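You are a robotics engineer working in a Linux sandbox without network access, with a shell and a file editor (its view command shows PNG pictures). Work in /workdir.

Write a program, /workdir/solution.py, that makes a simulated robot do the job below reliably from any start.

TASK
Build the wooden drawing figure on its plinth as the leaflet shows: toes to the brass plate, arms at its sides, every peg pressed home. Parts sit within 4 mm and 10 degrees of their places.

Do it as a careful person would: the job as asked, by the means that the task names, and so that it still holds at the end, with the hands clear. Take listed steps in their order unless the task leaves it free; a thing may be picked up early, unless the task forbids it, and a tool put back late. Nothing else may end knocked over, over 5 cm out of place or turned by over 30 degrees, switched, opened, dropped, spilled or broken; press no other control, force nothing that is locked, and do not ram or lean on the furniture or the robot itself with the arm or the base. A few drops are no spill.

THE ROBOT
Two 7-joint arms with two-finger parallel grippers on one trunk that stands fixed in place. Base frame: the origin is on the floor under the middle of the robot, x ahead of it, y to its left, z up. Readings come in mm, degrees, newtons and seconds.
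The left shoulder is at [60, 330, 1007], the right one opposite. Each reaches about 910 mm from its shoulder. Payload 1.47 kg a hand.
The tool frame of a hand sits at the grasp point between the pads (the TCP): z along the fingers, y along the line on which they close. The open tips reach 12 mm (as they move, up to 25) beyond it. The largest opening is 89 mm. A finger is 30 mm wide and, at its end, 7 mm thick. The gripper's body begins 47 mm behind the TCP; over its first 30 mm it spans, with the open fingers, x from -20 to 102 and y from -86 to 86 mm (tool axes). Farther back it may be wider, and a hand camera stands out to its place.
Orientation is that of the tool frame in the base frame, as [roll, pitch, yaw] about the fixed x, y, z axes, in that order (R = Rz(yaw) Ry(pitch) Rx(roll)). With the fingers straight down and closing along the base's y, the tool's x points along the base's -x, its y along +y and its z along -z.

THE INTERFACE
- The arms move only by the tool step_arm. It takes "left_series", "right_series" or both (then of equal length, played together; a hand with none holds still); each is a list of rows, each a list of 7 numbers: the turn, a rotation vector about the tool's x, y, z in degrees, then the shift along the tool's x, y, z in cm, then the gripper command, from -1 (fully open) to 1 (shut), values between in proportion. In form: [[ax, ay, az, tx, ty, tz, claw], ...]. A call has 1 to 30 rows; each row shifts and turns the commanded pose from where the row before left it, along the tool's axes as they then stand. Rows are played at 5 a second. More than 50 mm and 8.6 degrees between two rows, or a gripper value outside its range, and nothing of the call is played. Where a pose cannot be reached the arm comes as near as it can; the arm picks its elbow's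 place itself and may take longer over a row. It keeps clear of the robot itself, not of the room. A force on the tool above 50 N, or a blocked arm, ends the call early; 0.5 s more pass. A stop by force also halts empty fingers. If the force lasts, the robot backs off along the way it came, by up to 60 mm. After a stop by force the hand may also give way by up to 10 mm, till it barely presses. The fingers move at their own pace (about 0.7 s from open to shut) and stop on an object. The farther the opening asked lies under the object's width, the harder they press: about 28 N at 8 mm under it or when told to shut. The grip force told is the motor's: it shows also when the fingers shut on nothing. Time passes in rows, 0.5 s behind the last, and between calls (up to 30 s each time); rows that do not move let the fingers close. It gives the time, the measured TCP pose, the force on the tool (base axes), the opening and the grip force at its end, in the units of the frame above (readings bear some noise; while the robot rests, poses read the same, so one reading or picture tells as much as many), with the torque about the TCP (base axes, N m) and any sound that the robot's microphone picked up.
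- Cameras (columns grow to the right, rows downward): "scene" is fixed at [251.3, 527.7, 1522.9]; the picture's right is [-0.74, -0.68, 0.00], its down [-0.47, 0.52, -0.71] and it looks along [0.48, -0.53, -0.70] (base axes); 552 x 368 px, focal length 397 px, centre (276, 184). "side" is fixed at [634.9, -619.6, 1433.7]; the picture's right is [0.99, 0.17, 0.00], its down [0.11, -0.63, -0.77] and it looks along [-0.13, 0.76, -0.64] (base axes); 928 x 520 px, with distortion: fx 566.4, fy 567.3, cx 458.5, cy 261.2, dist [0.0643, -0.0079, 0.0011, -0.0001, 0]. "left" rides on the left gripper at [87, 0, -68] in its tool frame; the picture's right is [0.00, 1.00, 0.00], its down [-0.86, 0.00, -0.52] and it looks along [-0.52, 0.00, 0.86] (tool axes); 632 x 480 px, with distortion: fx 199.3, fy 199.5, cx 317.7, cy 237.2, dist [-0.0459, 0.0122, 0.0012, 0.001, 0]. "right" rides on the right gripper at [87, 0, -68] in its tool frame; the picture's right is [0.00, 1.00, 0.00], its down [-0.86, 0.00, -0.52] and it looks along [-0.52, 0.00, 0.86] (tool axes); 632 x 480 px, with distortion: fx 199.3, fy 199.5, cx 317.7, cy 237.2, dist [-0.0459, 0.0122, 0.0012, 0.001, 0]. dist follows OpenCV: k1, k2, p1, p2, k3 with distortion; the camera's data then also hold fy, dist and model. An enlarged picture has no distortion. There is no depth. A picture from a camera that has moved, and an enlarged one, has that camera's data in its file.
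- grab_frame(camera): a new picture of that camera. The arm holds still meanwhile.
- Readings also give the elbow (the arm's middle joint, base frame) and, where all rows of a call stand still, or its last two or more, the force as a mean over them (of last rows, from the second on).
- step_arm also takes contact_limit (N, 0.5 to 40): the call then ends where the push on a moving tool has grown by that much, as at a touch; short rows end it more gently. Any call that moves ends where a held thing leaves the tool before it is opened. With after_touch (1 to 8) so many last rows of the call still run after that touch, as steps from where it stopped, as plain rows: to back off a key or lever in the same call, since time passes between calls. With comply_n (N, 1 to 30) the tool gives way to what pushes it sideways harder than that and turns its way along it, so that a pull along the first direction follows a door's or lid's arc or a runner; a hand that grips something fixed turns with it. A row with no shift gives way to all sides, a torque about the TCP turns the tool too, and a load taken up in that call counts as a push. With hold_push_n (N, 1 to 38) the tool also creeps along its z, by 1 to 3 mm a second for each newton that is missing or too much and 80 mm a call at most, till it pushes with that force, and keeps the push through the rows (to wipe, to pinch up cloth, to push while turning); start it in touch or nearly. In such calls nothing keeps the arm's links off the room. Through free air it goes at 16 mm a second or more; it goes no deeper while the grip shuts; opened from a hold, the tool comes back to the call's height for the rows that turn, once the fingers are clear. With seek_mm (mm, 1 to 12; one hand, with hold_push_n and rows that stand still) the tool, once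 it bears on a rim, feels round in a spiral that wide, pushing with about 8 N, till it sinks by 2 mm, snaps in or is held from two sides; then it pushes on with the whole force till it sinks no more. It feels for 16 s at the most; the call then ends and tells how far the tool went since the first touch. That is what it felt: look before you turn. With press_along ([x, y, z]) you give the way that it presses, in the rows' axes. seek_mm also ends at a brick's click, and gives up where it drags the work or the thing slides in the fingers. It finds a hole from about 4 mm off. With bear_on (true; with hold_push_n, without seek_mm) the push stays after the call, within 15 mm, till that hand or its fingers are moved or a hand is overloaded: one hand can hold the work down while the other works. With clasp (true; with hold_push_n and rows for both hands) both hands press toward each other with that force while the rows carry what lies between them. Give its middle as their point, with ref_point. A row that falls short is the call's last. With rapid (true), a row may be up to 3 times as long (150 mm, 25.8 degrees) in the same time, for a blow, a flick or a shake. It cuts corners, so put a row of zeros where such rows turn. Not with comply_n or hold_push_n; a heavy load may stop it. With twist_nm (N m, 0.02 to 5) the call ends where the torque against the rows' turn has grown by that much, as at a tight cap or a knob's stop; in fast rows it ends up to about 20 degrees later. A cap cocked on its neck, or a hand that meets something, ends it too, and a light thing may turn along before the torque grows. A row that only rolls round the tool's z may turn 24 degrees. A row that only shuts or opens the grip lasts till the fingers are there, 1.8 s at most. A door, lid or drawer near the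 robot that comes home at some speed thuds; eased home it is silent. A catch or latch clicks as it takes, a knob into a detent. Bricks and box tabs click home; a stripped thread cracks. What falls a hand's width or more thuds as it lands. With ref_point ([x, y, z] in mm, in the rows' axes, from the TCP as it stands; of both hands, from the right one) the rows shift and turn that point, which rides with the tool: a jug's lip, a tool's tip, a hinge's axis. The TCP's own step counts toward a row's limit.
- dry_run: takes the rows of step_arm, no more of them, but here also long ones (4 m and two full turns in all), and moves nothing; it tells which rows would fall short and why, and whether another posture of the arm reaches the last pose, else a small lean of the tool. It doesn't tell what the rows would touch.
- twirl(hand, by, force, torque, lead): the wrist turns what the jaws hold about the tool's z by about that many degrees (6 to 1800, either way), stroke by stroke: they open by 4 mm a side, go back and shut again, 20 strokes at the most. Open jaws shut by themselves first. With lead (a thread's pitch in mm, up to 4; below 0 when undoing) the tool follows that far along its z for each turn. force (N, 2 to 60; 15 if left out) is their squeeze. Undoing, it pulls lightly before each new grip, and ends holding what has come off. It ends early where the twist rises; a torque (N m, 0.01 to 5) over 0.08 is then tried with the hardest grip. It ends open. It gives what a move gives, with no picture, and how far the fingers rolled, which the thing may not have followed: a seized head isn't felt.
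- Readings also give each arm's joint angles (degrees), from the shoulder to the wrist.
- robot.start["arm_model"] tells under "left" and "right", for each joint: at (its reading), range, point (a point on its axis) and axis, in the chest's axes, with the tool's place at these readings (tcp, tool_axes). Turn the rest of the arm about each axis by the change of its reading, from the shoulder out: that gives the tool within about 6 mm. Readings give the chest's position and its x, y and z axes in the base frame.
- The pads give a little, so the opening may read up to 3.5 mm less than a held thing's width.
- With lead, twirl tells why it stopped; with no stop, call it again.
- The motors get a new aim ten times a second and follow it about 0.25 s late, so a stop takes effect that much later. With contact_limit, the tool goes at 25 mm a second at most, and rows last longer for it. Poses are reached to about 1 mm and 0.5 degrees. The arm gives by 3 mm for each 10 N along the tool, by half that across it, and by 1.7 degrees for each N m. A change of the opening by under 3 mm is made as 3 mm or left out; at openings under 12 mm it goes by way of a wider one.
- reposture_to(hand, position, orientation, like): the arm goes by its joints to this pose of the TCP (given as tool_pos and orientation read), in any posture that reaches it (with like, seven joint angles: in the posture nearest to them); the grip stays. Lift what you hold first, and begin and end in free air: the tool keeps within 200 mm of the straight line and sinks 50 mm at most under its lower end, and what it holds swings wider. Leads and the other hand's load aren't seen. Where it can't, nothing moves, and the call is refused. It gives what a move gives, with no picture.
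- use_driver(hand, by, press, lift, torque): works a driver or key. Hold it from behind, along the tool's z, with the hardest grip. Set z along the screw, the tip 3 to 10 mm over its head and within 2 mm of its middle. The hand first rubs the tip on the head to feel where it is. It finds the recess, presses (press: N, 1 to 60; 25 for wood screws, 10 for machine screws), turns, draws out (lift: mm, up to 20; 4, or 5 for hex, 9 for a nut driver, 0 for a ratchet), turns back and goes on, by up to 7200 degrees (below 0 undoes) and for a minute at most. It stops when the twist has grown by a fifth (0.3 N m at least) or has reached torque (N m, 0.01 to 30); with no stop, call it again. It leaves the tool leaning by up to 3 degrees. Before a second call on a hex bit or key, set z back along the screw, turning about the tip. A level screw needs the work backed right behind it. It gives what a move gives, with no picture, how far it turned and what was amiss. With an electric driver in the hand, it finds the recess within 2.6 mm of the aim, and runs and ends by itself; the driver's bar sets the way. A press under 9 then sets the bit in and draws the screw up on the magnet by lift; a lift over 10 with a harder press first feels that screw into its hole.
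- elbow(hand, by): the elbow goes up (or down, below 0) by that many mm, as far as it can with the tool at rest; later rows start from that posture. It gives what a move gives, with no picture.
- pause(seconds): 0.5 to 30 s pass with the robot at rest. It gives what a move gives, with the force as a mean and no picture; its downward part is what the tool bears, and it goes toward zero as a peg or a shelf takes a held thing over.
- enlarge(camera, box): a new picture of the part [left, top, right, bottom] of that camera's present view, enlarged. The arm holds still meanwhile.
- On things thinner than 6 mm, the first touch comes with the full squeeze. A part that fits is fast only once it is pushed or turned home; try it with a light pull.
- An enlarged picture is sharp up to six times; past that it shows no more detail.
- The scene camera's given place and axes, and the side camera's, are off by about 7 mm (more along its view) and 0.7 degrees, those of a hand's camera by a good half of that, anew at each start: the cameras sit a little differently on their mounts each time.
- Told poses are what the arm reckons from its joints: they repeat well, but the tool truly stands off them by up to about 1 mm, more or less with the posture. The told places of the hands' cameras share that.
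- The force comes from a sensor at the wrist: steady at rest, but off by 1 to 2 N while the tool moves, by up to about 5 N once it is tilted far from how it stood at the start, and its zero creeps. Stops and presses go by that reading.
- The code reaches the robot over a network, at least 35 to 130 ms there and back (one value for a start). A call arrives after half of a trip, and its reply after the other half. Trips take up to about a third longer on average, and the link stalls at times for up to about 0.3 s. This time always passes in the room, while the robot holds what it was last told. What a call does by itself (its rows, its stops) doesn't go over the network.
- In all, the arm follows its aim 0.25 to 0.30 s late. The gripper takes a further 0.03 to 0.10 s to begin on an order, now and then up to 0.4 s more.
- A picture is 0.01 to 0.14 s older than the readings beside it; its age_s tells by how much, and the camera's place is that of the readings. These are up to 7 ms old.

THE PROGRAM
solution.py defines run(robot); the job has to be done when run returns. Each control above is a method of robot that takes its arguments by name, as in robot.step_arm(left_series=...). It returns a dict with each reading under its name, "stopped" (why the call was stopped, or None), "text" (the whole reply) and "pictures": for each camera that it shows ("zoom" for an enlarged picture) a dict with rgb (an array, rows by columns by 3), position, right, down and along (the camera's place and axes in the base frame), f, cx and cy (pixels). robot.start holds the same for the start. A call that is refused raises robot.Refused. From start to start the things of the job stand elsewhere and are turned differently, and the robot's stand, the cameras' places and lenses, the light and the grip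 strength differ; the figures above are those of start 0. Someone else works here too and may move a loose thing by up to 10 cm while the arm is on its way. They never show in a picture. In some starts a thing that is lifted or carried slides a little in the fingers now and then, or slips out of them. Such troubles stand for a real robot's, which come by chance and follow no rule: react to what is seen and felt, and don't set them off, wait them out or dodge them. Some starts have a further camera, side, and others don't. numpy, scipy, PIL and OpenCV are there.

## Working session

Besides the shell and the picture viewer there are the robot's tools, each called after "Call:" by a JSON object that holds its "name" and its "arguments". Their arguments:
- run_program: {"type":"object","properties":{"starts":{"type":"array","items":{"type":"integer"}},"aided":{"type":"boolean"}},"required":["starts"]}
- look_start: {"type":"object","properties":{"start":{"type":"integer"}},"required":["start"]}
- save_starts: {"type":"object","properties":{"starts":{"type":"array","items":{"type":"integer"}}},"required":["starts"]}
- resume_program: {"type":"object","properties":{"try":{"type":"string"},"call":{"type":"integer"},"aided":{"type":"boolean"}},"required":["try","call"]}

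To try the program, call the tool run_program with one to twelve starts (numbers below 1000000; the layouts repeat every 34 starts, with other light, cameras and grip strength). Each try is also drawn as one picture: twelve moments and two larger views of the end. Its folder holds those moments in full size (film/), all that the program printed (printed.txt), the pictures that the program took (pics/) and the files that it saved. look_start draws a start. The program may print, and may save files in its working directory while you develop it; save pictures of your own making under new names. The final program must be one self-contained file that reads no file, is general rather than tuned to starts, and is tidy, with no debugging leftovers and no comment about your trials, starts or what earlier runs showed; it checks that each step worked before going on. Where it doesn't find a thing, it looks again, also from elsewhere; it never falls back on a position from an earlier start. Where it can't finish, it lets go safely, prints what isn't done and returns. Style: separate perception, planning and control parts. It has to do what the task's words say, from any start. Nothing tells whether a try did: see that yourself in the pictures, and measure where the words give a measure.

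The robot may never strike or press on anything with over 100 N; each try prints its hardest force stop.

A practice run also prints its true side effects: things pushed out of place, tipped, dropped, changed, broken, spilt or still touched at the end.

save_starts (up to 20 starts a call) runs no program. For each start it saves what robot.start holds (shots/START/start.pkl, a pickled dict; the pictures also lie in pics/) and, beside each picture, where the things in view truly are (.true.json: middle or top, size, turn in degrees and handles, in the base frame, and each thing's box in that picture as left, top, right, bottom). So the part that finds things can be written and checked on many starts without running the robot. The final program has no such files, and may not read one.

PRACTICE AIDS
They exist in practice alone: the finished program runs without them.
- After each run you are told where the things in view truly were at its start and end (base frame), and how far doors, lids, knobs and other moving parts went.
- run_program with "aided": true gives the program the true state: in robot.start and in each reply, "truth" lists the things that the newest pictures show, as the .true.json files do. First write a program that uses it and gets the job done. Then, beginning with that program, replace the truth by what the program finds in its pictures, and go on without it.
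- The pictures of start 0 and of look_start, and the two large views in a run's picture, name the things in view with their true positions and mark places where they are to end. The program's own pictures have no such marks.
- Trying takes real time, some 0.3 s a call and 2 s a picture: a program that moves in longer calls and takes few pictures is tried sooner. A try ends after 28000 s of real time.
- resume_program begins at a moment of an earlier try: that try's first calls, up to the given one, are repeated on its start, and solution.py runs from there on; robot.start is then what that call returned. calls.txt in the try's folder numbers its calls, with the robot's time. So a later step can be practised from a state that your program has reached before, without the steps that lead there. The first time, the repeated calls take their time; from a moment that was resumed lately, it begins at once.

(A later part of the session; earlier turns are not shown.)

```bash
cd /workdir && cat src/70_grips.py
```

```text
@dataclass(eq=False)
class Grip:
    """A way to hold a part."""
    tool: np.ndarray  # the tool's pose in the part's frame
    width: float
    cost: float = 0.0
    pinch: tuple = None  # the point of the part that is between the pads

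    def resembles(self, grip):
        return abs(self.width - grip.width) < 1 and apart(self.tool, grip.tool)[1] < 25


@dataclass(eq=False)
class Stance:
    """One hand with a grip on a part in a given pose."""
    side: str
    grip: Grip
    frame: np.ndarray  # the part's pose
    opening: float  # with which the fingers come and go
    cost: float

    @property
    def tool(self):
        return self.frame @ self.grip.tool


# Where the parts can be pinched: the middle between the pads, the line of closing, the width, a cost.
PINCHES = {
    FOOT: [((0, -2, 6), X, 17.5, 0), ((0, 0, 16.9), X, 16.1, 0.8), ((0, -16, 6.5), X, 18, 1), ((0, -19, 4.5), Z, 8.3, 0),
           ((0, -24, 4.5), Z, 8.3, 0.3), ((0, -10.9, 6.5), Y, 39, 2), ((0, 0, 16.9), Y, 16.1, 1.5), ((0, 0, 7), Z, 30, 1)],
    SHIN: [((0, 0, 37), Y, 19.6, 0), ((0, 0, 57), Y, 19.1, 0.8), ((0, 0, 28), Z, 72, 2)],
    THIGH: [((0, 0, 39), Y, 26.2, 0), ((0, 0, 58), Y, 23.1, 1.2), ((0, 0, 29), Z, 74, 2)],
    PELVIS: [((0, 0, 9), Y, 35.2, 0), ((0, 0, 9), X, 55.4, 4), ((0, 0, 17), Z, 34, 2)],
    WAIST: [((0, 0, 10), Y, 28.1, 0), ((0, 0, 6), Z, 28, 2), ((0, 0, -5.2), Y, 6, 3)],
    CHEST: [((0, 0, 44), Y, 33.5, 0), ((0, 0, 44), X, 55.2, 5), ((0, 0, 27), Z, 54, 0)],
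    NECK: [((0, 0, 7), Y, 14.8, 0), ((0, 0, 3.5), Z, 23, 2), ((0, 0, -5.2), Y, 6, 2)],
    HEAD: [((0, 0, 21), Y, 28, 0), ((0, 0, 14.6), Z, 45.3, 4), ((0, 0, -5.2), Y, 6, 3)],
    ARM: [((20, 0, 1.2), bearing(90, tilt), 19.6, abs(tilt) / 15) for tilt in (0, -20, 20)]
    + [((20, 0, -23.4), bearing(angle), 16.4, 1 + abs(angle - 90) / 45) for angle in range(0, 180, 30)]
    + [((20, 0, -76), Y, 14, 3), ((20, 0, -76), X, 14, 4)]}
OFFSETS = {0: 0, 5: 0.25, -5: 0.25, 10: 1.2, -10: 1.2}  # of a pinch from the middle of the pads, with costs
DEPTHS = {4: 2.2, 5.5: 1.1, 7.5: 0.4, 11: 0, 16: 0}  # of a pinch behind the fingertips, with costs


@functools.cache
def grips_of(shape):
    """The grips on a shape, in families of one orientation."""
    families = []
    for centre, axis, width, cost in PINCHES[shape]:
        signs = (1, -1) if shape.symmetry == 1 or axis is Z else (1,)
        angles = (0,) if axis is Z and not shape.symmetry else range(0, 360, 15)
        for sign, angle in itertools.product(signs, angles):
            along = turn(axis, angle) @ turn_onto(Z, axis) @ X
            rotation = np.stack([np.cross(sign * axis, along), sign * axis, along], 1)
            points = (shape.skin - centre) @ rotation
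            wide = points[np.abs(points[:, 1]) > width / 2 + 0.8]
            families.append([
                Grip(pose(rotation, centre + rotation @ (offset, 0, depth - fingertip(width))), width,
                     cost + OFFSETS[offset] + DEPTHS[depth], centre)
                for offset, depth in itertools.product(OFFSETS, DEPTHS)
                if points[:, 2].min() > depth - 64
                and not ((np.abs(wide[:, 0] - offset) < 17) & (wide[:, 2] < depth + 1)).any()])
    return [family for family in families if family]


def rough_grips(part):
    """Grips from above across the whole of a lying part, in any direction. They serve to move it into the open."""
    families = []
    for azimuth, tilt in itertools.product(range(0, 360, 6), (0, 20, -20)):
        rotation = part.pose[:3, :3].T @ turn(Z, azimuth) @ turn(Y, tilt) @ DOWN
        points = part.shape.skin @ rotation
        low, high = (points[sign * points[:, 1] > (sign * points[:, 1]).max() - 0.4].mean(0) for sign in (-1, 1))
        middle, width, skew = (low + high) / 2, np.ptp(points[:, 1]), angle_between(high - low, Y)
        if width < FULL_OPENING - 8 and skew < 35:
            families.append([Grip(pose(rotation, rotation @ (middle + (offset, 0, depth - fingertip(width)))), width,
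                                  skew / 12 + (offset / 11) ** 2 + DEPTHS.get(depth, 3.5))
                             for offset, depth in itertools.product(range(-14, 15, 2), (2.5, 4, 5.5, 7.5))
                             if abs(offset) + abs(high[0] - low[0]) / 2 < 15.5])
    return [family for family in families if family]


def top_of(shape):
    """The point of a part's top that lies over its peg."""
    entries, exits = np.array([hull.span(np.zeros(3), Z) for hull in shape.hulls]).T
    return exits[entries < exits].max() * Z


def pokes(point):
    """The ways to set the shut fingertips on a point from above, in families of one."""
    corners = np.c_[rectangle(13.5, 7), np.full(4, fingertip(0))]
    families = []
    for tilt, azimuth, roll in itertools.product((0, 15, 30, 45, 60), range(0, 360, 15), range(0, 360, 90)):
        rotation = turn(Z, azimuth) @ turn(Y, tilt) @ DOWN @ turn(Z, roll)
        heights = corners @ rotation[2]
        tip = corners[heights < heights.min() + 0.5].mean(0)
        families.append([Grip(pose(rotation, point - rotation @ tip), 0, tilt / 30)])
    return families


def spins(shape, count=24):
    """The turns about its axis after which a shape is the same; so many of them for a round one."""
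    return [pose(turn(Z, angle)) for angle in np.arange(0, 360, 360 / (shape.symmetry or count))]


def doorstep(shape, frame):
    """The shift from a part's seat to where its straight way there begins. A hanging arm comes from the side."""
    return (PEG + 16) * Z + (38 * frame[:3, 0] if shape is ARM and lean(frame) < 10 else 0)


class Site:
    """The room for a hand at one part. The hand comes from straight above and leaves that way."""

    TAKING, LEAVING = {16: 0, 7: 0.8}, {5: 0}  # by how much the fingers may be opened beyond the part, with costs
    MARGINS = {3.5: 0, 1.5: 1}  # kept beside the hand, with costs

    def __init__(self, shape, frame, others):
        self.shape, self.frame = shape, frame
        self.bare, self.full = Relief(others), Relief(others + [Thing(shape, frame)])
        self.spaces = {side: Space(side, self.full) for side in SIDES}

    def frames(self):
        """The part's like poses; among those of a round part is one with its y level."""
        frame = self.frame
        if not self.shape.symmetry and lean(frame) > 5:
            frame = frame @ pose(turn(Z, np.degrees(np.arctan2(frame[2, 1], frame[2, 0]))))
        return [frame @ spin for spin in spins(self.shape)]

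    def _crowding(self, relief, opening, rotation, origins, leeway):
        """A cost for each place of the tool, by how near the hand comes to anything."""
        points = Gripper.at(opening).points @ rotation.T
        points = points[relief.headroom(points + origins.mean(0), 22) < 18]
        costs = np.full(len(origins), np.inf)
        for margin, cost in self.MARGINS.items():
            room = relief.headroom(origins[:, None] + points, max(margin - leeway, 0)).min(1, initial=np.inf) + leeway
            costs = np.minimum(costs, cost + np.interp(room, (0.8, 3), (1.2, 0), left=np.inf))
        return costs

    def stances(self, families, gaps, sides=SIDES, exact=False, leeway=0.0):
        """For each hand and each grip that has room and can be reached, the best stance; if exact, at no like pose."""
        best = {}
        for frame, family in itertools.product([self.frame] if exact else self.frames(), families):
            rotation, width = frame[:3, :3] @ family[0].tool[:3, :3], family[0].width
            origins = place(frame, [grip.tool[:3, 3] for grip in family])
            if rotation[2, 2] > 0.3 or (Gripper.at(width).coarse @ rotation[2]).min() + origins[:, 2].max() < TABLE - leeway:
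                continue
            shut = self._crowding(self.bare, width, rotation, origins, leeway)
            if np.isinf(shut).all():
                continue
            openings = np.minimum(width + np.array(list(gaps)), FULL_OPENING)
            opened = np.array([cost + self._crowding(self.full, opening, rotation, origins, leeway)
                               for opening, cost in zip(openings, gaps.values())])
            costs = np.maximum(shut, opened.min(0))
            for side in sides if np.isfinite(costs).any() else ():
                effort = 0.5 * self.spaces[side].effort(pose(rotation, origins[np.argmin(costs)]))
                for grip, cost, opening in zip(family, costs + effort, openings[opened.argmin(0)]):
                    if cost < (best[side, grip].cost if (side, grip) in best else np.inf):
                        best[side, grip] = Stance(side, grip, frame, opening, cost)
        return best

    def approachable(self, stance):
        """Whether the empty hand can go down to a stance from free air."""
        space = Space(stance.side, self.full, None, stance.opening)
        return space.posture(stance.tool, None, max(space.rise_needed(stance.tool), 40))[0] is not None

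    def best(self, stances):
        """The cheapest of some stances to which the arm can go down."""
        ranked = sorted(stances.values(), key=lambda stance: stance.cost + stance.grip.cost)
        return next(filter(self.approachable, ranked), None)

    def workable(self, stance):
        """Whether the arm can go down to a stance and up again, with the part or without it."""
        load = place(inverse(stance.grip.tool), self.shape.skin[::12])
        space = Space(stance.side, self.bare, None, stance.opening, load)
        outside = shifted(stance.tool, doorstep(self.shape, self.frame))
        if self.shape is ARM and self.bare.headroom(place(outside, Gripper.at(stance.opening).points), 7).min() < 0:
            return False
        return self.approachable(stance) and space.posture(outside, None, space.rise_needed(outside))[0] is not None


def takings(sites, families_of, failures, **options):
    """The ways to take up some parts, as cost, part and stance, the cheapest first. Grips like failed ones cost more."""
    found = [(stance.cost + stance.grip.cost + 2.5 * sum(stance.grip.resembles(grip) for grip in failures), part, stance)
             for part, site in sites.items() for stance in site.stances(families_of(part), Site.TAKING, **options).values()]
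    return sorted(found, key=lambda option: option[0])


def alike(a, b):
    """Whether two ways to take up a part are much the same."""
    return a[1] is b[1] and a[2].side == b[2].side and a[2].grip.resembles(b[2].grip)


def varied(options, same, count):
    """The first so many of some options, without those that are the same as an earlier one."""
    chosen = []
    for option in options:
        if len(chosen) < count and not any(same(option, earlier) for earlier in chosen):
            chosen.append(option)
    return chosen


def clearing(scene, parts, failures):
    """The cheapest way to take up one of some parts only to move it."""
    sites = {part: Site(part.shape, part.pose, scene.things([part])) for part in parts}
    return next(((cost, part, stance) for cost, part, stance in takings(sites, rough_grips, failures, exact=True)
                 if sites[part].workable(stance)), (np.inf, None, None))


@dataclass
class Handover:
    """A part changes hands in the air."""
    giver: str
    frame: np.ndarray  # the part's pose
    grip: Grip  # the taker's
    joints: dict  # for each side, its posture there
    cost: float

    GAP = 12  # by how much the fingers are opened beyond the part
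    RUN_UP = 110  # the straight way along their fingers on which the hands come and go
    DIRECTIONS = np.array([Z, -Z] + [bearing(a, e) for a in range(0, 360, 15) for e in range(-75, 76, 15)], np.float32)

    @classmethod
    @functools.cache
    def _sweeps(cls, width):
        """The corners of the room that each finger and the rest of a hand take as they open and draw back."""
        grippers, sweeps = [Gripper.at(width), Gripper.at(width + cls.GAP)], []
        for numbers in ((0, 2), (1, 3), range(4, len(grippers[0].hulls))):
            corners = np.concatenate([gripper.hulls[n].corners for gripper in grippers for n in numbers])
            sweeps.append(Hull(np.concatenate([corners, corners - cls.RUN_UP * Z])).corners)
        return sweeps

    @classmethod
    def extents(cls, grip, sign):
        """How far those three reach out in each of the directions, or against them."""
        return np.array([(np.float32(sign * place(grip.tool, corners)) @ cls.DIRECTIONS.T).max(0)
                         for corners in cls._sweeps(grip.width)])

    @classmethod
    def gaps(cls, giving, takers):
        """For the extents of several takers, how thick a slab fits between each and the giver."""
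        gaps, left = np.full(len(takers), np.inf), np.arange(len(takers))
        for own, piece in itertools.product(cls.extents(giving, 1), range(3)):
            gaps[left] = np.minimum(gaps[left], -(takers[left, piece] + own).min(1))
            left = left[gaps[left] > 0]
        return gaps


class Planner:
    """The way of a part to its seat: which hand takes it how, and whether it changes hands."""

    HANDOVER, RELAY, CLEARING = 4.0, 1.5, 11.0  # the costs of a change of hands, of a second one, and of laying aside

    def __init__(self, scene, step):
        self.scene, self.shape = scene, step.shape
        self.goal = Site(step.shape, scene.target(step), scene.things())
        self._known_takers = {}

    def placings(self):
        """The stances at the seat. A tight fit costs more, and pegs are best pressed along the fingers."""
        found = {}
        for leeway, cost in ((0.8, 3), (0, 0)):
            for key, stance in self.goal.stances(grips_of(self.shape), Site.LEAVING, leeway=leeway).items():
                stance.cost += cost + 0.8 * (angle_between(stance.tool[:3, 2], -Z) / 90) ** 2
                found[key] = stance
        return found

    def _takers(self, side, relay):
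        """The grips with which a hand can place the part, or as a relay hand it back to be placed; extents and costs."""
        if (side, relay) not in self._known_takers:
            if relay:
                onward = [(grip, self.RELAY + self._changes(side, grip)[1].min(initial=np.inf))
                          for family in grips_of(self.shape) for grip in sorted(family, key=lambda grip: grip.cost)[:12]]
            else:
                onward = [(stance.grip, stance.cost) for stance in self.placings.values() if stance.side == side]
            grips = [Grip(spin @ grip.tool, grip.width, grip.cost + cost + self.HANDOVER)
                     for grip, cost in onward if np.isfinite(cost) for spin in spins(self.shape, 12)]
            extents = np.array([Handover.extents(grip, -1) for grip in grips]).reshape(-1, 3, len(Handover.DIRECTIONS))
            self._known_takers[side, relay] = grips, extents, np.array([grip.cost for grip in grips])
        return self._known_takers[side, relay]

    def _changes(self, giver, giving, relay=False, leeway=0.0):
        """The grips with which the other hand may take the part over, and what the way to the seat costs with each."""
        grips, extents, costs = self._takers(other(giver), relay)
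        return grips, costs + np.interp(Handover.gaps(giving, extents), (3 - leeway, 5, 8), (2, 0.6, 0), left=np.inf)

    def _meeting(self, giver, giving, taking):
        """The best place and orientation for both hands to hold the part at once."""
        tools = {giver: giving.tool, other(giver): taking.tool}
        left, right = (tools[side][:3, 2] for side in SIDES)
        across = unit(right - left)
        ahead = unit(left + right + 1e-3 * tools["left"][:3, 0])
        ahead = unit(ahead - across * (ahead @ across))
        axes = np.array([ahead, across, np.cross(ahead, across)])
        spaces = {side: Space(side, self.goal.bare, None, 50, place(inverse(tools[side]), self.shape.skin[::12]))
                  for side in SIDES}
        front = self.scene.front()
        options = []
        for x, y, z in itertools.product((50, 110), range(-240, 241, 60), (870, 930, 1000, 1080, 1140)):
            options += [((z - 870) / 90 + abs(y) / 200 + abs(yaw) / 100, (front + x, y, z), yaw) for yaw in (0, -30, 30)]
        best = None
        for cost, spot, yaw in sorted(options):
            if best is not None and cost + 2.5 > best.cost:
                break
            for pitch in range(0, 360 if left @ right < -0.7 else 121, 30):
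                rotation = turn(Z, yaw) @ turn(Y, pitch) @ axes
                frame = pose(rotation, spot - rotation @ self.shape.middle)
                joints, effort = self._both_arms(spaces, {side: frame @ tools[side] for side in SIDES})
                if joints is not None and (best is None or cost + effort < best.cost):
                    best = Handover(giver, frame, taking, joints, cost + effort)
        return best

    @staticmethod
    def _both_arms(spaces, tools):
        """Postures for the two hands at one part, from which each can draw back; and their cost."""
        backs = {side: tools[side] @ pose(None, -Handover.RUN_UP * Z) for side in SIDES}
        if any(spaces[side].rise_needed(tool) for side in SIDES for tool in (tools[side], backs[side])):
            return None, np.inf
        if any(np.isinf(spaces[side].effort(tools[side])) for side in SIDES):
            return None, np.inf
        joints, efforts = zip(*(spaces[side].posture(tools[side]) for side in SIDES))
        if any(posture is None for posture in joints):
            return None, np.inf
        between = gaps(LINKAGES["left"].balls(joints[0]), Linkage.RADII, LINKAGES["right"].balls(joints[1]), Linkage.RADII)
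        between[11:, 11:] = np.inf
        drawn = (LINKAGES[side].follow(posture, backs[side]) for side, posture in zip(SIDES, joints))
        if between.min() < 15 or not all(back is not None and spaces[side].arm_clear(back) for side, back in zip(SIDES, drawn)):
            return None, np.inf
        return dict(zip(SIDES, joints)), 0.5 * sum(efforts)

    def handover(self, giver, giving, relay=False, leeway=0.0):
        """The best change of hands from a grip, after which the part can be placed or, as a relay, handed back."""
        grips, costs = self._changes(giver, giving, relay, leeway)
        ranked = [grips[n] for n in np.argsort(costs)[:np.isfinite(costs).sum()]]
        for grip in varied(ranked, Grip.resembles, 6):
            if self.handover(other(giver), grip) if relay else self.placing(other(giver), grip):
                meeting = self._meeting(giver, giving, grip)
                if meeting is not None:
                    return meeting
        return None

    def pick(self, parts, failures):
        """The cheapest way to take up one of several like parts: the part, a stance, and whether it is only to be moved.

        Where there is none, a part that lies in the way is to be moved."""
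        sites = {part: Site(part.shape, part.pose, self.scene.things([part])) for part in parts}
        best, lowest = (None, None, False), self.CLEARING + 12
        proper = takings(sites, lambda part: grips_of(part.shape), failures)
        direct = [(cost + self.placings[stance.side, stance.grip].cost, part, stance) for cost, part, stance in proper
                  if (stance.side, stance.grip) in self.placings]
        for cost, part, stance in sorted(direct, key=lambda option: option[0]):
            if cost < lowest and sites[part].workable(stance) and self.goal.workable(self.placings[stance.side, stance.grip]):
                best, lowest = (part, stance, False), cost
        for relay in (False, True):
            indirect = [(cost + self._changes(stance.side, stance.grip, relay)[1].min(initial=np.inf), part, stance)
                        for cost, part, stance in proper[:200] if cost + (1 + relay) * (self.HANDOVER + self.RELAY) < lowest]
            for cost, part, stance in varied(sorted(indirect, key=lambda option: option[0]), alike, 6):
                if cost < lowest and sites[part].workable(stance) and self.handover(stance.side, stance.grip, relay):
                    best, lowest = (part, stance, False), cost
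        hemmed = [part for part in parts if part.base is None and not in_the_open(sites[part].bare, part.middle)]
        if lowest > self.CLEARING and (hemmed or best[0] is None):
            cost, part, stance = clearing(self.scene, hemmed or parts, failures)
            if cost + self.CLEARING < lowest:
                best, lowest = (part, stance, True), cost + self.CLEARING
        if best[0] is None:
            neighbours = [thing for thing in self.scene.loose
                          if thing.base is None and any(thing is not part and overlap(thing, part) > -20 for part in parts)]
            best = *clearing(self.scene, neighbours, failures)[1:], True
        return best

    def placing(self, side, grip):
        """The stance in which a hand can set the part on its seat with the grip that it really has."""
        grip = centred(grip, self.shape)
        for leeway in (0.5, 1.5, 2.5):
            for stance in self.goal.stances([[grip]], {**Site.LEAVING, 9: 1, 3: 2}, [side], leeway=leeway).values():
                return stance if self.goal.workable(stance) else None
        return None


def centred(grip, shape):
    """A measured grip with the pads lying against the part."""
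    x, y, z = place(inverse(grip.tool), shape.skin).T
    between = y[(np.abs(x) < 15) & (z < fingertip(grip.width) + 1)]
    if len(between) == 0:
        return grip
    return Grip(grip.tool @ pose(None, (between.max() + between.min()) / 2 * Y), max(grip.width, np.ptp(between)))


def twisting(scene, part):
    """The best stance to turn a part of the figure about its peg; a foot is taken by its toes."""
    families = [family for family in grips_of(part.shape) if part.shape is not FOOT or family[0].pinch[1] < -10]
    site = Site(part.shape, part.pose, scene.things([part]))
    return site.best(site.stances(families, Site.TAKING, leeway=0.5))


def poking(scene, part):
    """The best stance to press on the top of a part of the figure with the shut fingertips."""
    site = Site(part.shape, part.pose, scene.things([part]))
    stances = site.stances(pokes(top_of(part.shape) + 1.5 * Z), {0: 0}, exact=True, leeway=1.0)
    return site.best(stances)


def corrected(tool, change):
    """A tool pose that follows a part's change of place and heading, but hardly one of height and none of tilt."""
    pinch = place(tool, 18 * Z)
    shift = np.clip(place(change, pinch) - pinch, (-10, -10, -0.7), (10, 10, 0.7))
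    rotation = from_rotvec(to_rotvec(change[:3, :3]) * Z) @ tool[:3, :3]
    return pose(rotation, pinch + shift - 18 * rotation[:, 2])


def in_the_open(relief, point, margin=55):
    return relief.headroom(np.r_[point[:2], TABLE + 1], margin) > 0


def laying(scene, side, grip, shape, near, tilts):
    """A tool pose that lays a held part on a free spot, as flat as some tilts allow and with its top toward the robot."""
    relief, hold = Relief(scene.things()), inverse(grip.tool)
    part, hand = place(hold, shape.skin), Gripper.at(grip.width).points

    def lowest(rotation):
        return min((part @ rotation[2]).min(), (hand @ rotation[2]).min() - 1.5)

    def height(rotation):
        return place(hold, shape.middle) @ rotation[2] - lowest(rotation)

    tilt = min(tilts, key=lambda angle: height(turn(Y, angle) @ DOWN) + abs(angle) / 40)
    space, middles = Space(side, relief, None, grip.width + 10, part[::12]), [board.middle for board in scene.boards]
    xs = scene.front() + np.arange(30, 181, 15)
    ys = np.arange(min(middle[1] for middle in middles) - 260, max(middle[1] for middle in middles) + 261, 20)
    spots = sorted(((np.hypot(x - near[0], y - near[1]) + 0.5 * abs(x - xs[2]) + 0.5 * abs(y)) / 100
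                    + 1.5 * (not in_the_open(relief, (x, y), 70)), x, y)
                   for x in xs for y in ys if in_the_open(relief, (x, y), 60))
    best, least = None, np.inf
    for (way, x, y), yaw in itertools.product(spots, range(0, 360, 20)):
        rotation = turn(Z, yaw) @ turn(Y, tilt) @ DOWN
        middle = rotation @ place(hold, shape.middle)
        tool = pose(rotation, (x - middle[0], y - middle[1], TABLE - lowest(rotation)))
        cost = way + 1.5 * (1 + (rotation @ hold[:3, 2])[0])
        cost += 0.5 * space.effort(tool) if cost < least else 0
        if (cost < least and relief.headroom(place(tool, np.vstack([part, Gripper.at(grip.width + 10).points])), 8).min() > -0.1
                and space.posture(tool, None, space.rise_needed(tool))[0] is not None):
            best, least = tool, cost
    return best


def camera_pose(eye, target, up, lift=18.0):
    """The tool pose that puts its camera at an eye, with a target so many degrees over the picture's middle."""
    sight = unit(target - eye)
    right = unit(np.cross(sight, up))
    local = np.cos(np.radians(lift)) * EYE_AXES[2] - np.sin(np.radians(lift)) * EYE_AXES[1]
    rotation = np.stack([right, sight, np.cross(right, sight)], 1) @ np.stack([Y, local, np.cross(Y, local)])
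    return pose(rotation, eye - rotation @ EYE)


def viewpoints(space, now, probes, covers, elevations, other_eyes=()):
    """Postures from which the camera sees most of some points, and across the lines of sight of other eyes; the best first."""
    target, options, found = probes.mean(0), [], []
    for azimuth, elevation in itertools.product(range(0, 360, 20), elevations):
        direction = bearing(azimuth, elevation)
        cost = 8 * hidden(probes, target + 250 * direction, covers, -0.5).mean()
        cost += 5 * max((abs(direction @ unit(eye - target)) for eye in other_eyes), default=0) ** 2
        options += [(cost + distance / 90, direction, distance) for distance in (170, 220, 290, 380)]
    for cost, direction, distance in sorted(options, key=lambda option: option[0]):
        while found and found[0][0] < cost + 1:
            yield found.pop(0)[1]
        for roll in range(0, 360, 60):
            tool = camera_pose(target + distance * direction, target, turn(direction, roll) @ Z)
            if space.within_reach(tool) and not space.rise_needed(tool):
                joints, effort = space.posture(tool, now)
                if joints is not None:
                    bisect.insort(found, (cost + 0.3 * effort, joints), key=lambda option: option[0])
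    yield from (joints for _, joints in found)
```

```bash
cd /workdir && cat src/44_search.py; cat dev/dbg.py | head -80
```

```text
class Ground:
    """Several views laid onto level planes, with their tones taken relative to those of the table."""

    CORNER, CELL, SIZE = np.array([340.0, -680.0]), 2.0, (320, 680)
    HEIGHTS = TABLE + np.array([9, 15, 23, 33, 45])

    def __init__(self, views):
        self.views = views
        self.cells = self.CORNER + self.CELL * np.moveaxis(np.indices(self.SIZE), 0, -1)
        points = self._plane(TABLE)[::4, ::4]
        self.table_tones = []
        for view in views:
            colours = sample(view.colours, view.project(points))[view.shows(points)]
            self.table_tones.append(np.median(colours[colours[:, 1] >= np.percentile(colours[:, 1], 65)], axis=0))

    def _plane(self, z):
        return np.dstack([self.cells, np.full(self.SIZE, z)])

    def _layers(self, images, z):
        points = self._plane(z)
        layers = np.array([sample(image, view.project(points)) for view, image in zip(self.views, images)])
        layers[~np.array([view.shows(points, 1) for view in self.views])] = np.nan
        return layers

    def tones(self, z):
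        """The median over the views; black where none shows the place."""
        layers = np.sort(self._layers([view.colours - tone for view, tone in zip(self.views, self.table_tones)], z), axis=0)
        counts = np.isfinite(layers).sum(0, keepdims=True)
        return np.nan_to_num(np.take_along_axis(layers, np.maximum(counts - 1, 0) // 2, 0)[0], nan=-2)

    def rectangles(self, feature, half_x, half_y, headings, count):
        """The best places for a rectangle that is full of a feature while its surroundings are not."""
        feature, cell = cv2.resize(feature, None, fx=0.5, fy=0.5, interpolation=cv2.INTER_AREA), 2 * self.CELL
        reach = int((np.hypot(half_x, half_y) + 30) / cell)
        offsets = cell * np.moveaxis(np.mgrid[-reach:reach + 1, -reach:reach + 1], 0, -1)
        scores = []
        for angle in headings:
            outside = (np.abs(offsets @ turn(Z, angle)[:2, :2]) - (half_x, half_y)).max(-1)
            inner, ring = np.clip(0.5 - outside / cell, 0, 1), np.clip(2.5 - np.abs(outside - 9) / cell, 0, 1)
            scores.append(cv2.filter2D(feature, -1, inner / inner.sum() - ring / ring.sum()))
        scores, middles = np.array(scores), self.cells[::2, ::2] + self.CELL / 2
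        for _ in range(count):
            n, row, column = np.unravel_index(np.argmax(scores), scores.shape)
            yield pose(turn(Z, headings[n]), [*middles[row, column], TABLE])
            scores[:, np.linalg.norm(middles - middles[row, column], axis=-1) < 0.9 * (half_x + half_y)] = -1

    def table(self):
        """The outline of the table's top."""
        plain = np.uint8((np.abs(self.tones(TABLE)) < (0.45, 0.16, 0.12)).all(-1))
        plain = cv2.morphologyEx(plain, cv2.MORPH_OPEN, np.ones((5, 5), np.uint8))
        _, labels, stats, _ = cv2.connectedComponentsWithStats(plain)
        areas = stats[:, cv2.CC_STAT_AREA]
        return cv2.convexHull(np.float32(self.cells[(labels > 0) & (areas[labels] > 0.15 * areas[1:].max())]))

    def _stacked(self, images, solids, margin, plain):
        """The mean over an image of each view at several heights, leaving out the grippers and some solids."""
        for view, image in zip(self.views, images):
            for thing, hull in solids + [(gripper, hull) for gripper in view.grippers for hull in gripper.shape.hulls]:
                corners = place(thing.pose, hull.corners)
                corners = corners[place(inverse(view.frame), corners)[:, 2] > 20]
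                if len(corners):
                    border = cv2.convexHull(np.int32(view.project(corners)))
                    cv2.polylines(cv2.fillConvexPoly(image, border, np.nan), [border], True, np.nan, margin)
        layers = [self._layers(images, z) for z in self.HEIGHTS]
        return [(np.nansum(layer, 0) + plain) / (np.isfinite(layer).sum(0) + 0.7) for layer in layers]

    def lightness(self, known):
        """For several heights, how much lighter than the table the wood is there, leaving out what is known."""
        images = []
        for view, tone in zip(self.views, self.table_tones):
            light, hue, green = cv2.split(view.colours - np.float32(tone))
            wooden = (np.abs(green) < 0.3) & (light > -0.6) & ((hue > -0.5 * tone[1]) | (light > 0.1))
            weight = cv2.GaussianBlur(np.float32(wooden), (0, 0), 25) + 0.05
            image = np.where(wooden, light - cv2.GaussianBlur(light * wooden, (0, 0), 25) / weight, -0.15)
            images.append(np.clip(image, -0.3, 0.3).astype(np.float32))
        slabs = {PLINTH: 2, LEG_BOARD: 1, TRUNK_BOARD: 1}  # so many hulls are a dark ground, on which parts show well
        solids = [(thing, hull) for thing in known for hull in thing.shape.hulls[slabs.get(thing.shape, 0):]]
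        return self._stacked(images, solids, 1, -0.02)

    def edginess(self, known):
        """For several heights, how many edges show there, leaving out what is known."""
        powers = [(view.tensor[..., 0] + view.tensor[..., 2]) / (3 * view.grain) ** 2 for view in self.views]
        return self._stacked([np.float32(power / (power + 1)) for power in powers],
                             [(thing, hull) for thing in known for hull in thing.shape.hulls], 5, 0.1)[:3]

    def blobs(self, layers, width, border):
        """The middles of patches of about a given width that stand out, so far within the table; the clearest first."""
        sigma = 0.3 * width / self.CELL
        response = np.array([cv2.GaussianBlur(layer, (0, 0), sigma) - cv2.GaussianBlur(layer, (0, 0), 2 * sigma)
                             for layer in layers], np.float32)
        best = response.max(0)
        size = 2 * int(0.3 * width / self.CELL) + 1
        rows, columns = np.nonzero((best == cv2.dilate(best, np.ones((size, size), np.uint8))) & (best > 0.01))
        points = np.c_[self.cells[rows, columns], self.HEIGHTS[response.argmax(0)[rows, columns]] - 5]
        return [point for point in points[np.argsort(-best[rows, columns])]
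                if cv2.pointPolygonTest(self.table, point[:2].tolist(), True) > border]


def spread_directions(count):
    n = np.arange(count) + 0.5
    z, angle = 1 - 2 * n / count, n * np.pi * (3 - np.sqrt(5))
    return np.c_[np.sqrt(1 - z ** 2) * np.cos(angle), np.sqrt(1 - z ** 2) * np.sin(angle), z]


class Templates:
    """The outlines of one shape from all sides, to find it near a place however it is turned."""

    POINTS, BINS, WINDOW = 40, 12, 8

    def __init__(self, shape):
        self.shape, self.cell = shape, max(1.2, shape.radius / 15)
        self.directions = spread_directions(300)
        self.points, self.tangents = np.zeros((2, len(self.directions), self.POINTS, 3))
        for n, direction in enumerate(self.directions):
            points, tangents, _ = outline(shape, shape.middle + 1000 * direction, 150)
            chosen = np.linspace(0, len(points) - 1, self.POINTS).astype(int)
            self.points[n], self.tangents[n] = points[chosen] - shape.middle, tangents[chosen]
        spins = np.radians(np.arange(0, 360 / shape.symmetry, 15) if shape.symmetry else [0])
        axes = np.array([turn_onto(Z, axis) for axis in spread_directions(220 if shape.symmetry else 400)])
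        self.rotations = (axes[:, None] @ about(2, spins)).reshape(-1, 3, 3)
        self.rest = -(self.rotations[:, 2] @ (shape.corners - shape.middle).T).min(1)

    @classmethod
    @functools.cache
    def of(cls, shape):
        return cls(shape)

    def _responses(self, view, centre, axes, known):
        """For each direction, how clearly an edge shows in each cell of a small map around a place."""
        half = int(self.shape.radius / self.cell) + self.WINDOW + 2
        size, fine = 2 * half + 1, 2 * int(np.ceil(view.scale(centre) * self.cell / 2))

        def grid(factor):
            steps = ((np.arange(size * factor) + 0.5) / factor - 0.5 - half) * self.cell
            return centre + steps[:, None, None] * axes[1] + steps[:, None] * axes[0]

        colours = cv2.resize(sample(view.colours, view.project(grid(fine))), (2 * size,) * 2, interpolation=cv2.INTER_AREA)
        tensor = edge_tensor(colours - cv2.GaussianBlur(colours, (0, 0), 2.5), 0.7)
        cells = grid(1).reshape(-1, 3)
        unseen = hidden(cells + 6 * axes[2], view.eye, known + view.grippers, 1.0) | ~view.shows(cells)
        responses = []
        for angle in np.arange(self.BINS) * np.pi / self.BINS:
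            strength = cv2.dilate(edge_strength(tensor, np.cos(angle), np.sin(angle)), np.ones((2, 2), np.uint8))[1::2, 1::2]
            responses.append(np.where(unseen.reshape(size, size), 0.3, strength ** 2 / (strength ** 2 + 0.02 ** 2)))
        return np.uint8(255 * np.array(responses)), half

    def _scores(self, view, centre, known):
        """For each rotation and each shift across the line of sight, how well the outline matches."""
        sight = unit(view.eye - centre)
        axes = turn_onto(Z, sight).T
        responses, half = self._responses(view, centre, axes, known)
        nearest = np.argmax(sight @ self.rotations @ self.directions.T, axis=1)
        onto = np.swapaxes(axes[:2] @ self.rotations, 1, 2)
        cells = np.round(self.points[nearest] @ onto / self.cell).astype(int) + half - self.WINDOW
        along = self.tangents[nearest] @ onto
        bins = np.round(np.arctan2(along[..., 0], -along[..., 1]) / np.pi * self.BINS).astype(int) % self.BINS
        windows = np.lib.stride_tricks.sliding_window_view(responses, (2 * self.WINDOW + 1,) * 2, (1, 2))
        scores = np.zeros((len(cells), *windows.shape[-2:]), np.uint16)
        for n in range(self.POINTS):
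            scores += windows[bins[:, n], cells[:, n, 1], cells[:, n, 0]]
        return scores / np.float32(255 * self.POINTS), axes

    def guesses(self, centre, views, known, count):
        """The likeliest poses near a place, all different, each with its score."""
        maps = [self._scores(view, centre, known) for view in views]
        promising = np.argsort(-sum(scores.max((1, 2)) for scores, _ in maps))[:200]
        shifts = np.moveaxis(np.mgrid[-7:8, -7:8, -4:5], 0, -1).reshape(-1, 3)
        total = 0
        for scores, axes in maps:
            columns, rows = np.clip(np.round(axes[:2] @ shifts.T).astype(int) + self.WINDOW, 0, 2 * self.WINDOW)
            total = total + scores[promising][:, rows, columns] / len(maps)
        middles = centre + shifts * self.cell
        total[middles[:, 2] < TABLE + self.rest[promising, None] - 2 * self.cell] = 0
        found = []
        for n in np.argsort(-total.max(1)):
            rotation, middle = self.rotations[promising[n]], middles[np.argmax(total[n])]
            frame = pose(rotation, middle - rotation @ self.shape.middle)
            if all(unlike(self.shape, frame, taken)[1] > 28 for _, taken in found):
                found.append((float(total[n].max()), frame))
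            if len(found) == count:
                break
        return found


def likenesses(shape, frame, near):
    """The poses in which a shape looks as it does in a given one; of a round shape's, the nearest to another pose."""
    if shape.symmetry:
        return [frame @ pose(turn(Z, 360 * n / shape.symmetry)) for n in range(shape.symmetry)]
    return [pose(turn_onto(near[:3, 2], frame[:3, 2]) @ near[:3, :3], frame[:3, 3])]


def unlike(shape, a, b):
    """How far a shape's middle is shifted, and by what angle it is turned, between two poses."""
    return (np.linalg.norm(place(a, shape.middle) - place(b, shape.middle)),
            min(apart(like, b)[1] for like in likenesses(shape, a, b)))


def best_views(point, views, known, count):
    """The views that show a place largest, with nothing known in the way."""
    probes = point + 8 * np.array([X, -X, Y, -Y, Z])
    shares = [(view.shows(probes, 10) & ~hidden(probes, view.eye, known + view.grippers, 0)).mean() for view in views]
    ranked = sorted(zip(shares, views), key=lambda pair: -pair[0] * pair[1].scale(point))
    return [view for share, view in ranked if share > 0.5][:count]


def toppled(thing):
    """The pose nearby in which a thing lies lowest on a level top."""
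    tilts = np.radians(np.moveaxis(np.mgrid[-9:10, -9:10, :1], 0, -1).reshape(-1, 3))
    rotations = Rotation.from_rotvec(tilts).as_matrix() @ thing.pose[:3, :3]
    heights = -(rotations[:, 2] @ (thing.shape.corners - thing.shape.middle).T).min(1)
    rotation = rotations[np.argmin(heights + 1.5 * np.linalg.norm(tilts, axis=1))]
    return pose(rotation, thing.middle - rotation @ thing.shape.middle)


def match_near(shape, centre, views, known, close=False, expected=()):
    """The pose near a place in which a shape best fits the views, as a thing, with its agreement.

    Close views show the arm's own error, so they are fitted too. Expected poses are tried beside the likeliest."""
    views = best_views(centre, views, known, 5)

    def fit(frame, tilt=90.0):
        thing, trial = Thing(shape, frame), [copy.copy(view) for view in views]
        ties = [Rest(thing, [base for base in known if base.shape in BASES]),
                Tie(thing, frame, (50, 50, 50, tilt, tilt, 90), axes=frame[:3, :3].T)]
        Adjustment([thing], trial, known, ties, trial if close else ()).run((4, 3, 2.5, 2, 2, 1.5, 1.2, 1, 1), 80)
        return agreement(thing, trial, known, 0.6), thing

    guesses = Templates.of(shape).guesses(centre, views[:4], known, 5) if views else []
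    frames = [*expected, *(frame for score, frame in guesses if score > max(0.36, 0.88 * guesses[0][0]))]
    best = max(map(fit, frames), key=lambda pair: pair[0], default=(0.0, None))
    if best[0] > 0.3:
        rolls = [rolled(shape, best[1].pose, angle) for angle in range(45, 360, 45) if shape is ARM]
        best = max(best, fit(toppled(best[1]), 0.5), *map(fit, rolls), key=lambda pair: pair[0])
    return best


# ---------------- debugging (not part of the final program)
import pickle,time,traceback,os
np.set_printoptions(precision=1,suppress=True,linewidth=200)
_LOG=open('log.txt','w');_T0=time.time();_J=[None];_N=[0];_VIEWS=[];_LASTV=[None]
def L(*a):
    _LOG.write('%4.0f '%(_J[0].rig.link.readings.get('time',0) if _J[0] else 0)+' '.join(('%.2f'%x if isinstance(x,float) else str(x)) for x in a)+'\n');_LOG.flush()
_print=print
_NP=[0]
class _Abort(Exception): pass
def print(*a):
    L('>>',*a);_NP[0]+=1
    if _NP[0]==11: raise _Abort('too many setbacks')
    if _NP[0]<7 or 'built' in a[0] or 'Not done' in a[0]: _print(*a)
def _overlay(v,things,others,tag):
    im=v.rgb.copy()
    for t in things:
        try: tr=Trace(t,v,list(things)+list(others),250)
        except Exception: continue
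        if len(tr)==0: continue
        for p,q in zip(v.project(place(t.pose,tr.points)),tr.matches(.6)): cv2.circle(im,(int(p[0]*16),int(p[1]*16)),14,(0,255,0) if q>.5 else (255,0,80),-1,cv2.LINE_AA,4)
    cv2.putText(im,'%d %s'%(v.n,tag),(5,25),0,.8,(0,255,255),2);os.makedirs('ov',exist_ok=True);cv2.imwrite('ov/%03d.jpg'%v.n,im[...,::-1])
_vi=View.__init__
def _vinit(s,picture,mount,grippers):
    _vi(s,picture,mount,grippers);s.rgb=picture['rgb'];s.n=_N[0];_N[0]+=1;_LASTV[0]=s
    d=dict(picture);d['rgb']=cv2.imencode('.jpg',d['rgb'],[1,97])[1];J=_J[0]
    d.update(n=s.n,cam=[k for k,m in J.rig.mounts.items() if m is mount][0],tools={k:h.tool for k,h in J.hands.items()},openings={k:h.opening for k,h in J.hands.items()},truth=J.rig.link.readings.get('truth'));_VIEWS.append(d)
View.__init__=_vinit
def _dump(sc): return None if sc is None else dict(things=[(t.shape.name,t.pose.copy(),t.base is not None) for t in sc.things()],figure=list(sc.figure))
_EV=[]
def _wrap(owner,name,after=None,before=None):
    f=getattr(owner,name) if not isinstance(owner,dict) else owner[name]
    def g(*a,**k):
        pre=before(*a,**k) if before else None;t=time.process_time();r=f(*a,**k)
        if after:
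            try: after(r,pre,time.process_time()-t,*a,**k)
            except Exception: L('dbg',traceback.format_exc())
        return r
    if isinstance(owner,dict): owner[name]=g
    else: setattr(owner,name,g)
G=globals()
def _d(a,b):
    return (b[:3,3]-a[:3,3]).round(1),np.degrees(to_rotvec(b[:3,:3]@a[:3,:3].T)).round(1)
_wrap(G,'recheck',lambda r,p,t,part,views,o:(L('recheck',part.shape.name,r,*_d(p,part.pose),'v',views[0].n),len(views)<3 and _overlay(views[0],[part],o,'recheck %.2f'%r)),lambda part,*a:part.pose.copy())
def _a_held(r,p,t,part,tool,views,o,lm=()):
    r=r or 0.;L('held',part.shape.name,r,*_d(inverse(tool)@p,inverse(tool)@part.pose),'v',[v.n for v in views],'cpu %.0f'%t);_EV.append(('held',part.shape.name,p,part.pose.copy(),tool,[v.n for v in views],_dump(_J[0].scene)))
    for v in views: _overlay(v,[part],o,'held %.2f'%r)
_wrap(G,'fit_held',_a_held,lambda part,*a:part.pose.copy())
def _a_fig(r,p,t,sc,views,carried=()):
    top=list(sc.figure.values())[-2:];o=sc.things()+list(carried)
    L('figure',_d(p,top[-1].pose)[0],*['%.2f'%agreement(x,views,o,.6) for x in top+list(carried)],'dev',_d(sc.plinth.pose@top[-1].seat if top[-1].seat is not None else p,top[-1].pose)[0],'v',[v.n for v in views],'eyes',[(round(float(np.degrees(np.arctan2(d[1],d[0])))),round(90-float(angle_between(d,Z)))) for d in [v.eye-place(top[-1].pose,top[-1].shape.height*Z) for v in views]])
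    for v in views: _overlay(v,list(sc.figure.values())+list(carried),sc.things(list(sc.figure.values())),'figure')
_wrap(G,'fit_figure',_a_fig,lambda sc,*a:list(sc.figure.values())[-1].pose.copy())
def _a_pick(r,p,t,P,parts,f):
    part,s,mv=r
    if part is None: return L('plan NONE')
    L('PLAN',part.shape.name,'lean %.0f'%lean(part.pose),part.middle.round(),s.side,'MOVE' if mv else 'direct' if (s.side,s.grip) in P.placings else 'HANDOVER','cost',float(s.cost+s.grip.cost),'w',float(s.grip.width),'open',float(s.opening),'tilt %.0f'%angle_between(s.tool[:3,2],-Z),'cpu %.0f'%t)
_wrap(Planner,'pick',_a_pick,lambda P,*a:_EV.append(('plan',P.shape.name,_dump(P.scene))))
_wrap(Planner,'placing',lambda r,p,t,P,side,g:g is _J[0].hands[side].hold and L('placing',r and (r.side,round(float(r.cost),1),r.tool[:3,2].round(1))))
def _a_match(r,p,t,shape,centre,views,known,*a,**k):
    if len(views)<4 and r[1] is not None:
        L('  match',shape.name,r[0],centre.round(),r[1].middle.round(),'lean %.0f'%lean(r[1].pose),[v.n for v in views])
        if r[0]>getattr(views[0],'best',0):
            views[0].best=r[0]
            for v in views: _overlay(v,[r[1]],known,'%s %.2f'%(shape.name,r[0]))
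_wrap(G,'match_near',_a_match)
_wrap(Job,'survey',lambda r,p,t,J:(L('surveyed cpu %.0f missing'%t,[s.name for s in J.scene.missing()],'plinth',J.scene.plinth.pose[:2,3],'%.1f'%heading(J.scene.plinth.pose),'leaflet',J.scene.leaflet.pose[:2,3].round(),'%.0f'%heading(J.scene.leaflet.pose)),_EV.append(('survey',p,_N[0],_dump(J.scene)))),lambda J:_N[0])
_wrap(Hand,'creep',lambda r,p,t,h,T,*a:L('creep',h.side,(h.tool-T)[:3,3],'F',h.force-p,'STOP' if r else ''),lambda h,*a:h.force)
_wrap(Hand,'grip',lambda r,p,t,h,o:o==0 and L('shut',h.side,h.opening))
_wrap(Job,'hand_over',lambda r,p,t,*a:L('handed',r.side),lambda J,g,m:L('HANDOVER',m.frame[:3,3].round(),'w',float(m.grip.width),'gap',float(Handover.gaps(g.hold,Handover.extents(m.grip,-1)[None])[0])))
_wrap(Job,'lay_down',None,lambda J,h,*a:L('LAY',*a))
def _a_check(r,p,t,J,step):
    part=J.scene.figure[step.name];L('check',step.name,'dz %.1f yaw %.1f'%(r,J.scene.askew(step,part)),'v',_N[0]-1,'%.2f'%agreement(part,[_LASTV[0]],J.scene.things(),.6),'cam',_LASTV[0].correction[:3,3]);_overlay(_LASTV[0],list(J.scene.figure.values()),J.scene.things(),'check')
_wrap(Job,'check',_a_check)
def _a_seat(r,p,t,part,views,o,lm):
    L('seated',part.shape.name,r,*_d(p,part.pose),'v',[v.n for v in views])
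    for v in views: _overlay(v,[part]+lm,o,'seated %.2f'%r)
_wrap(G,'fit_seated',_a_seat,lambda part,*a:part.pose.copy())
_SEAT=[None]
```

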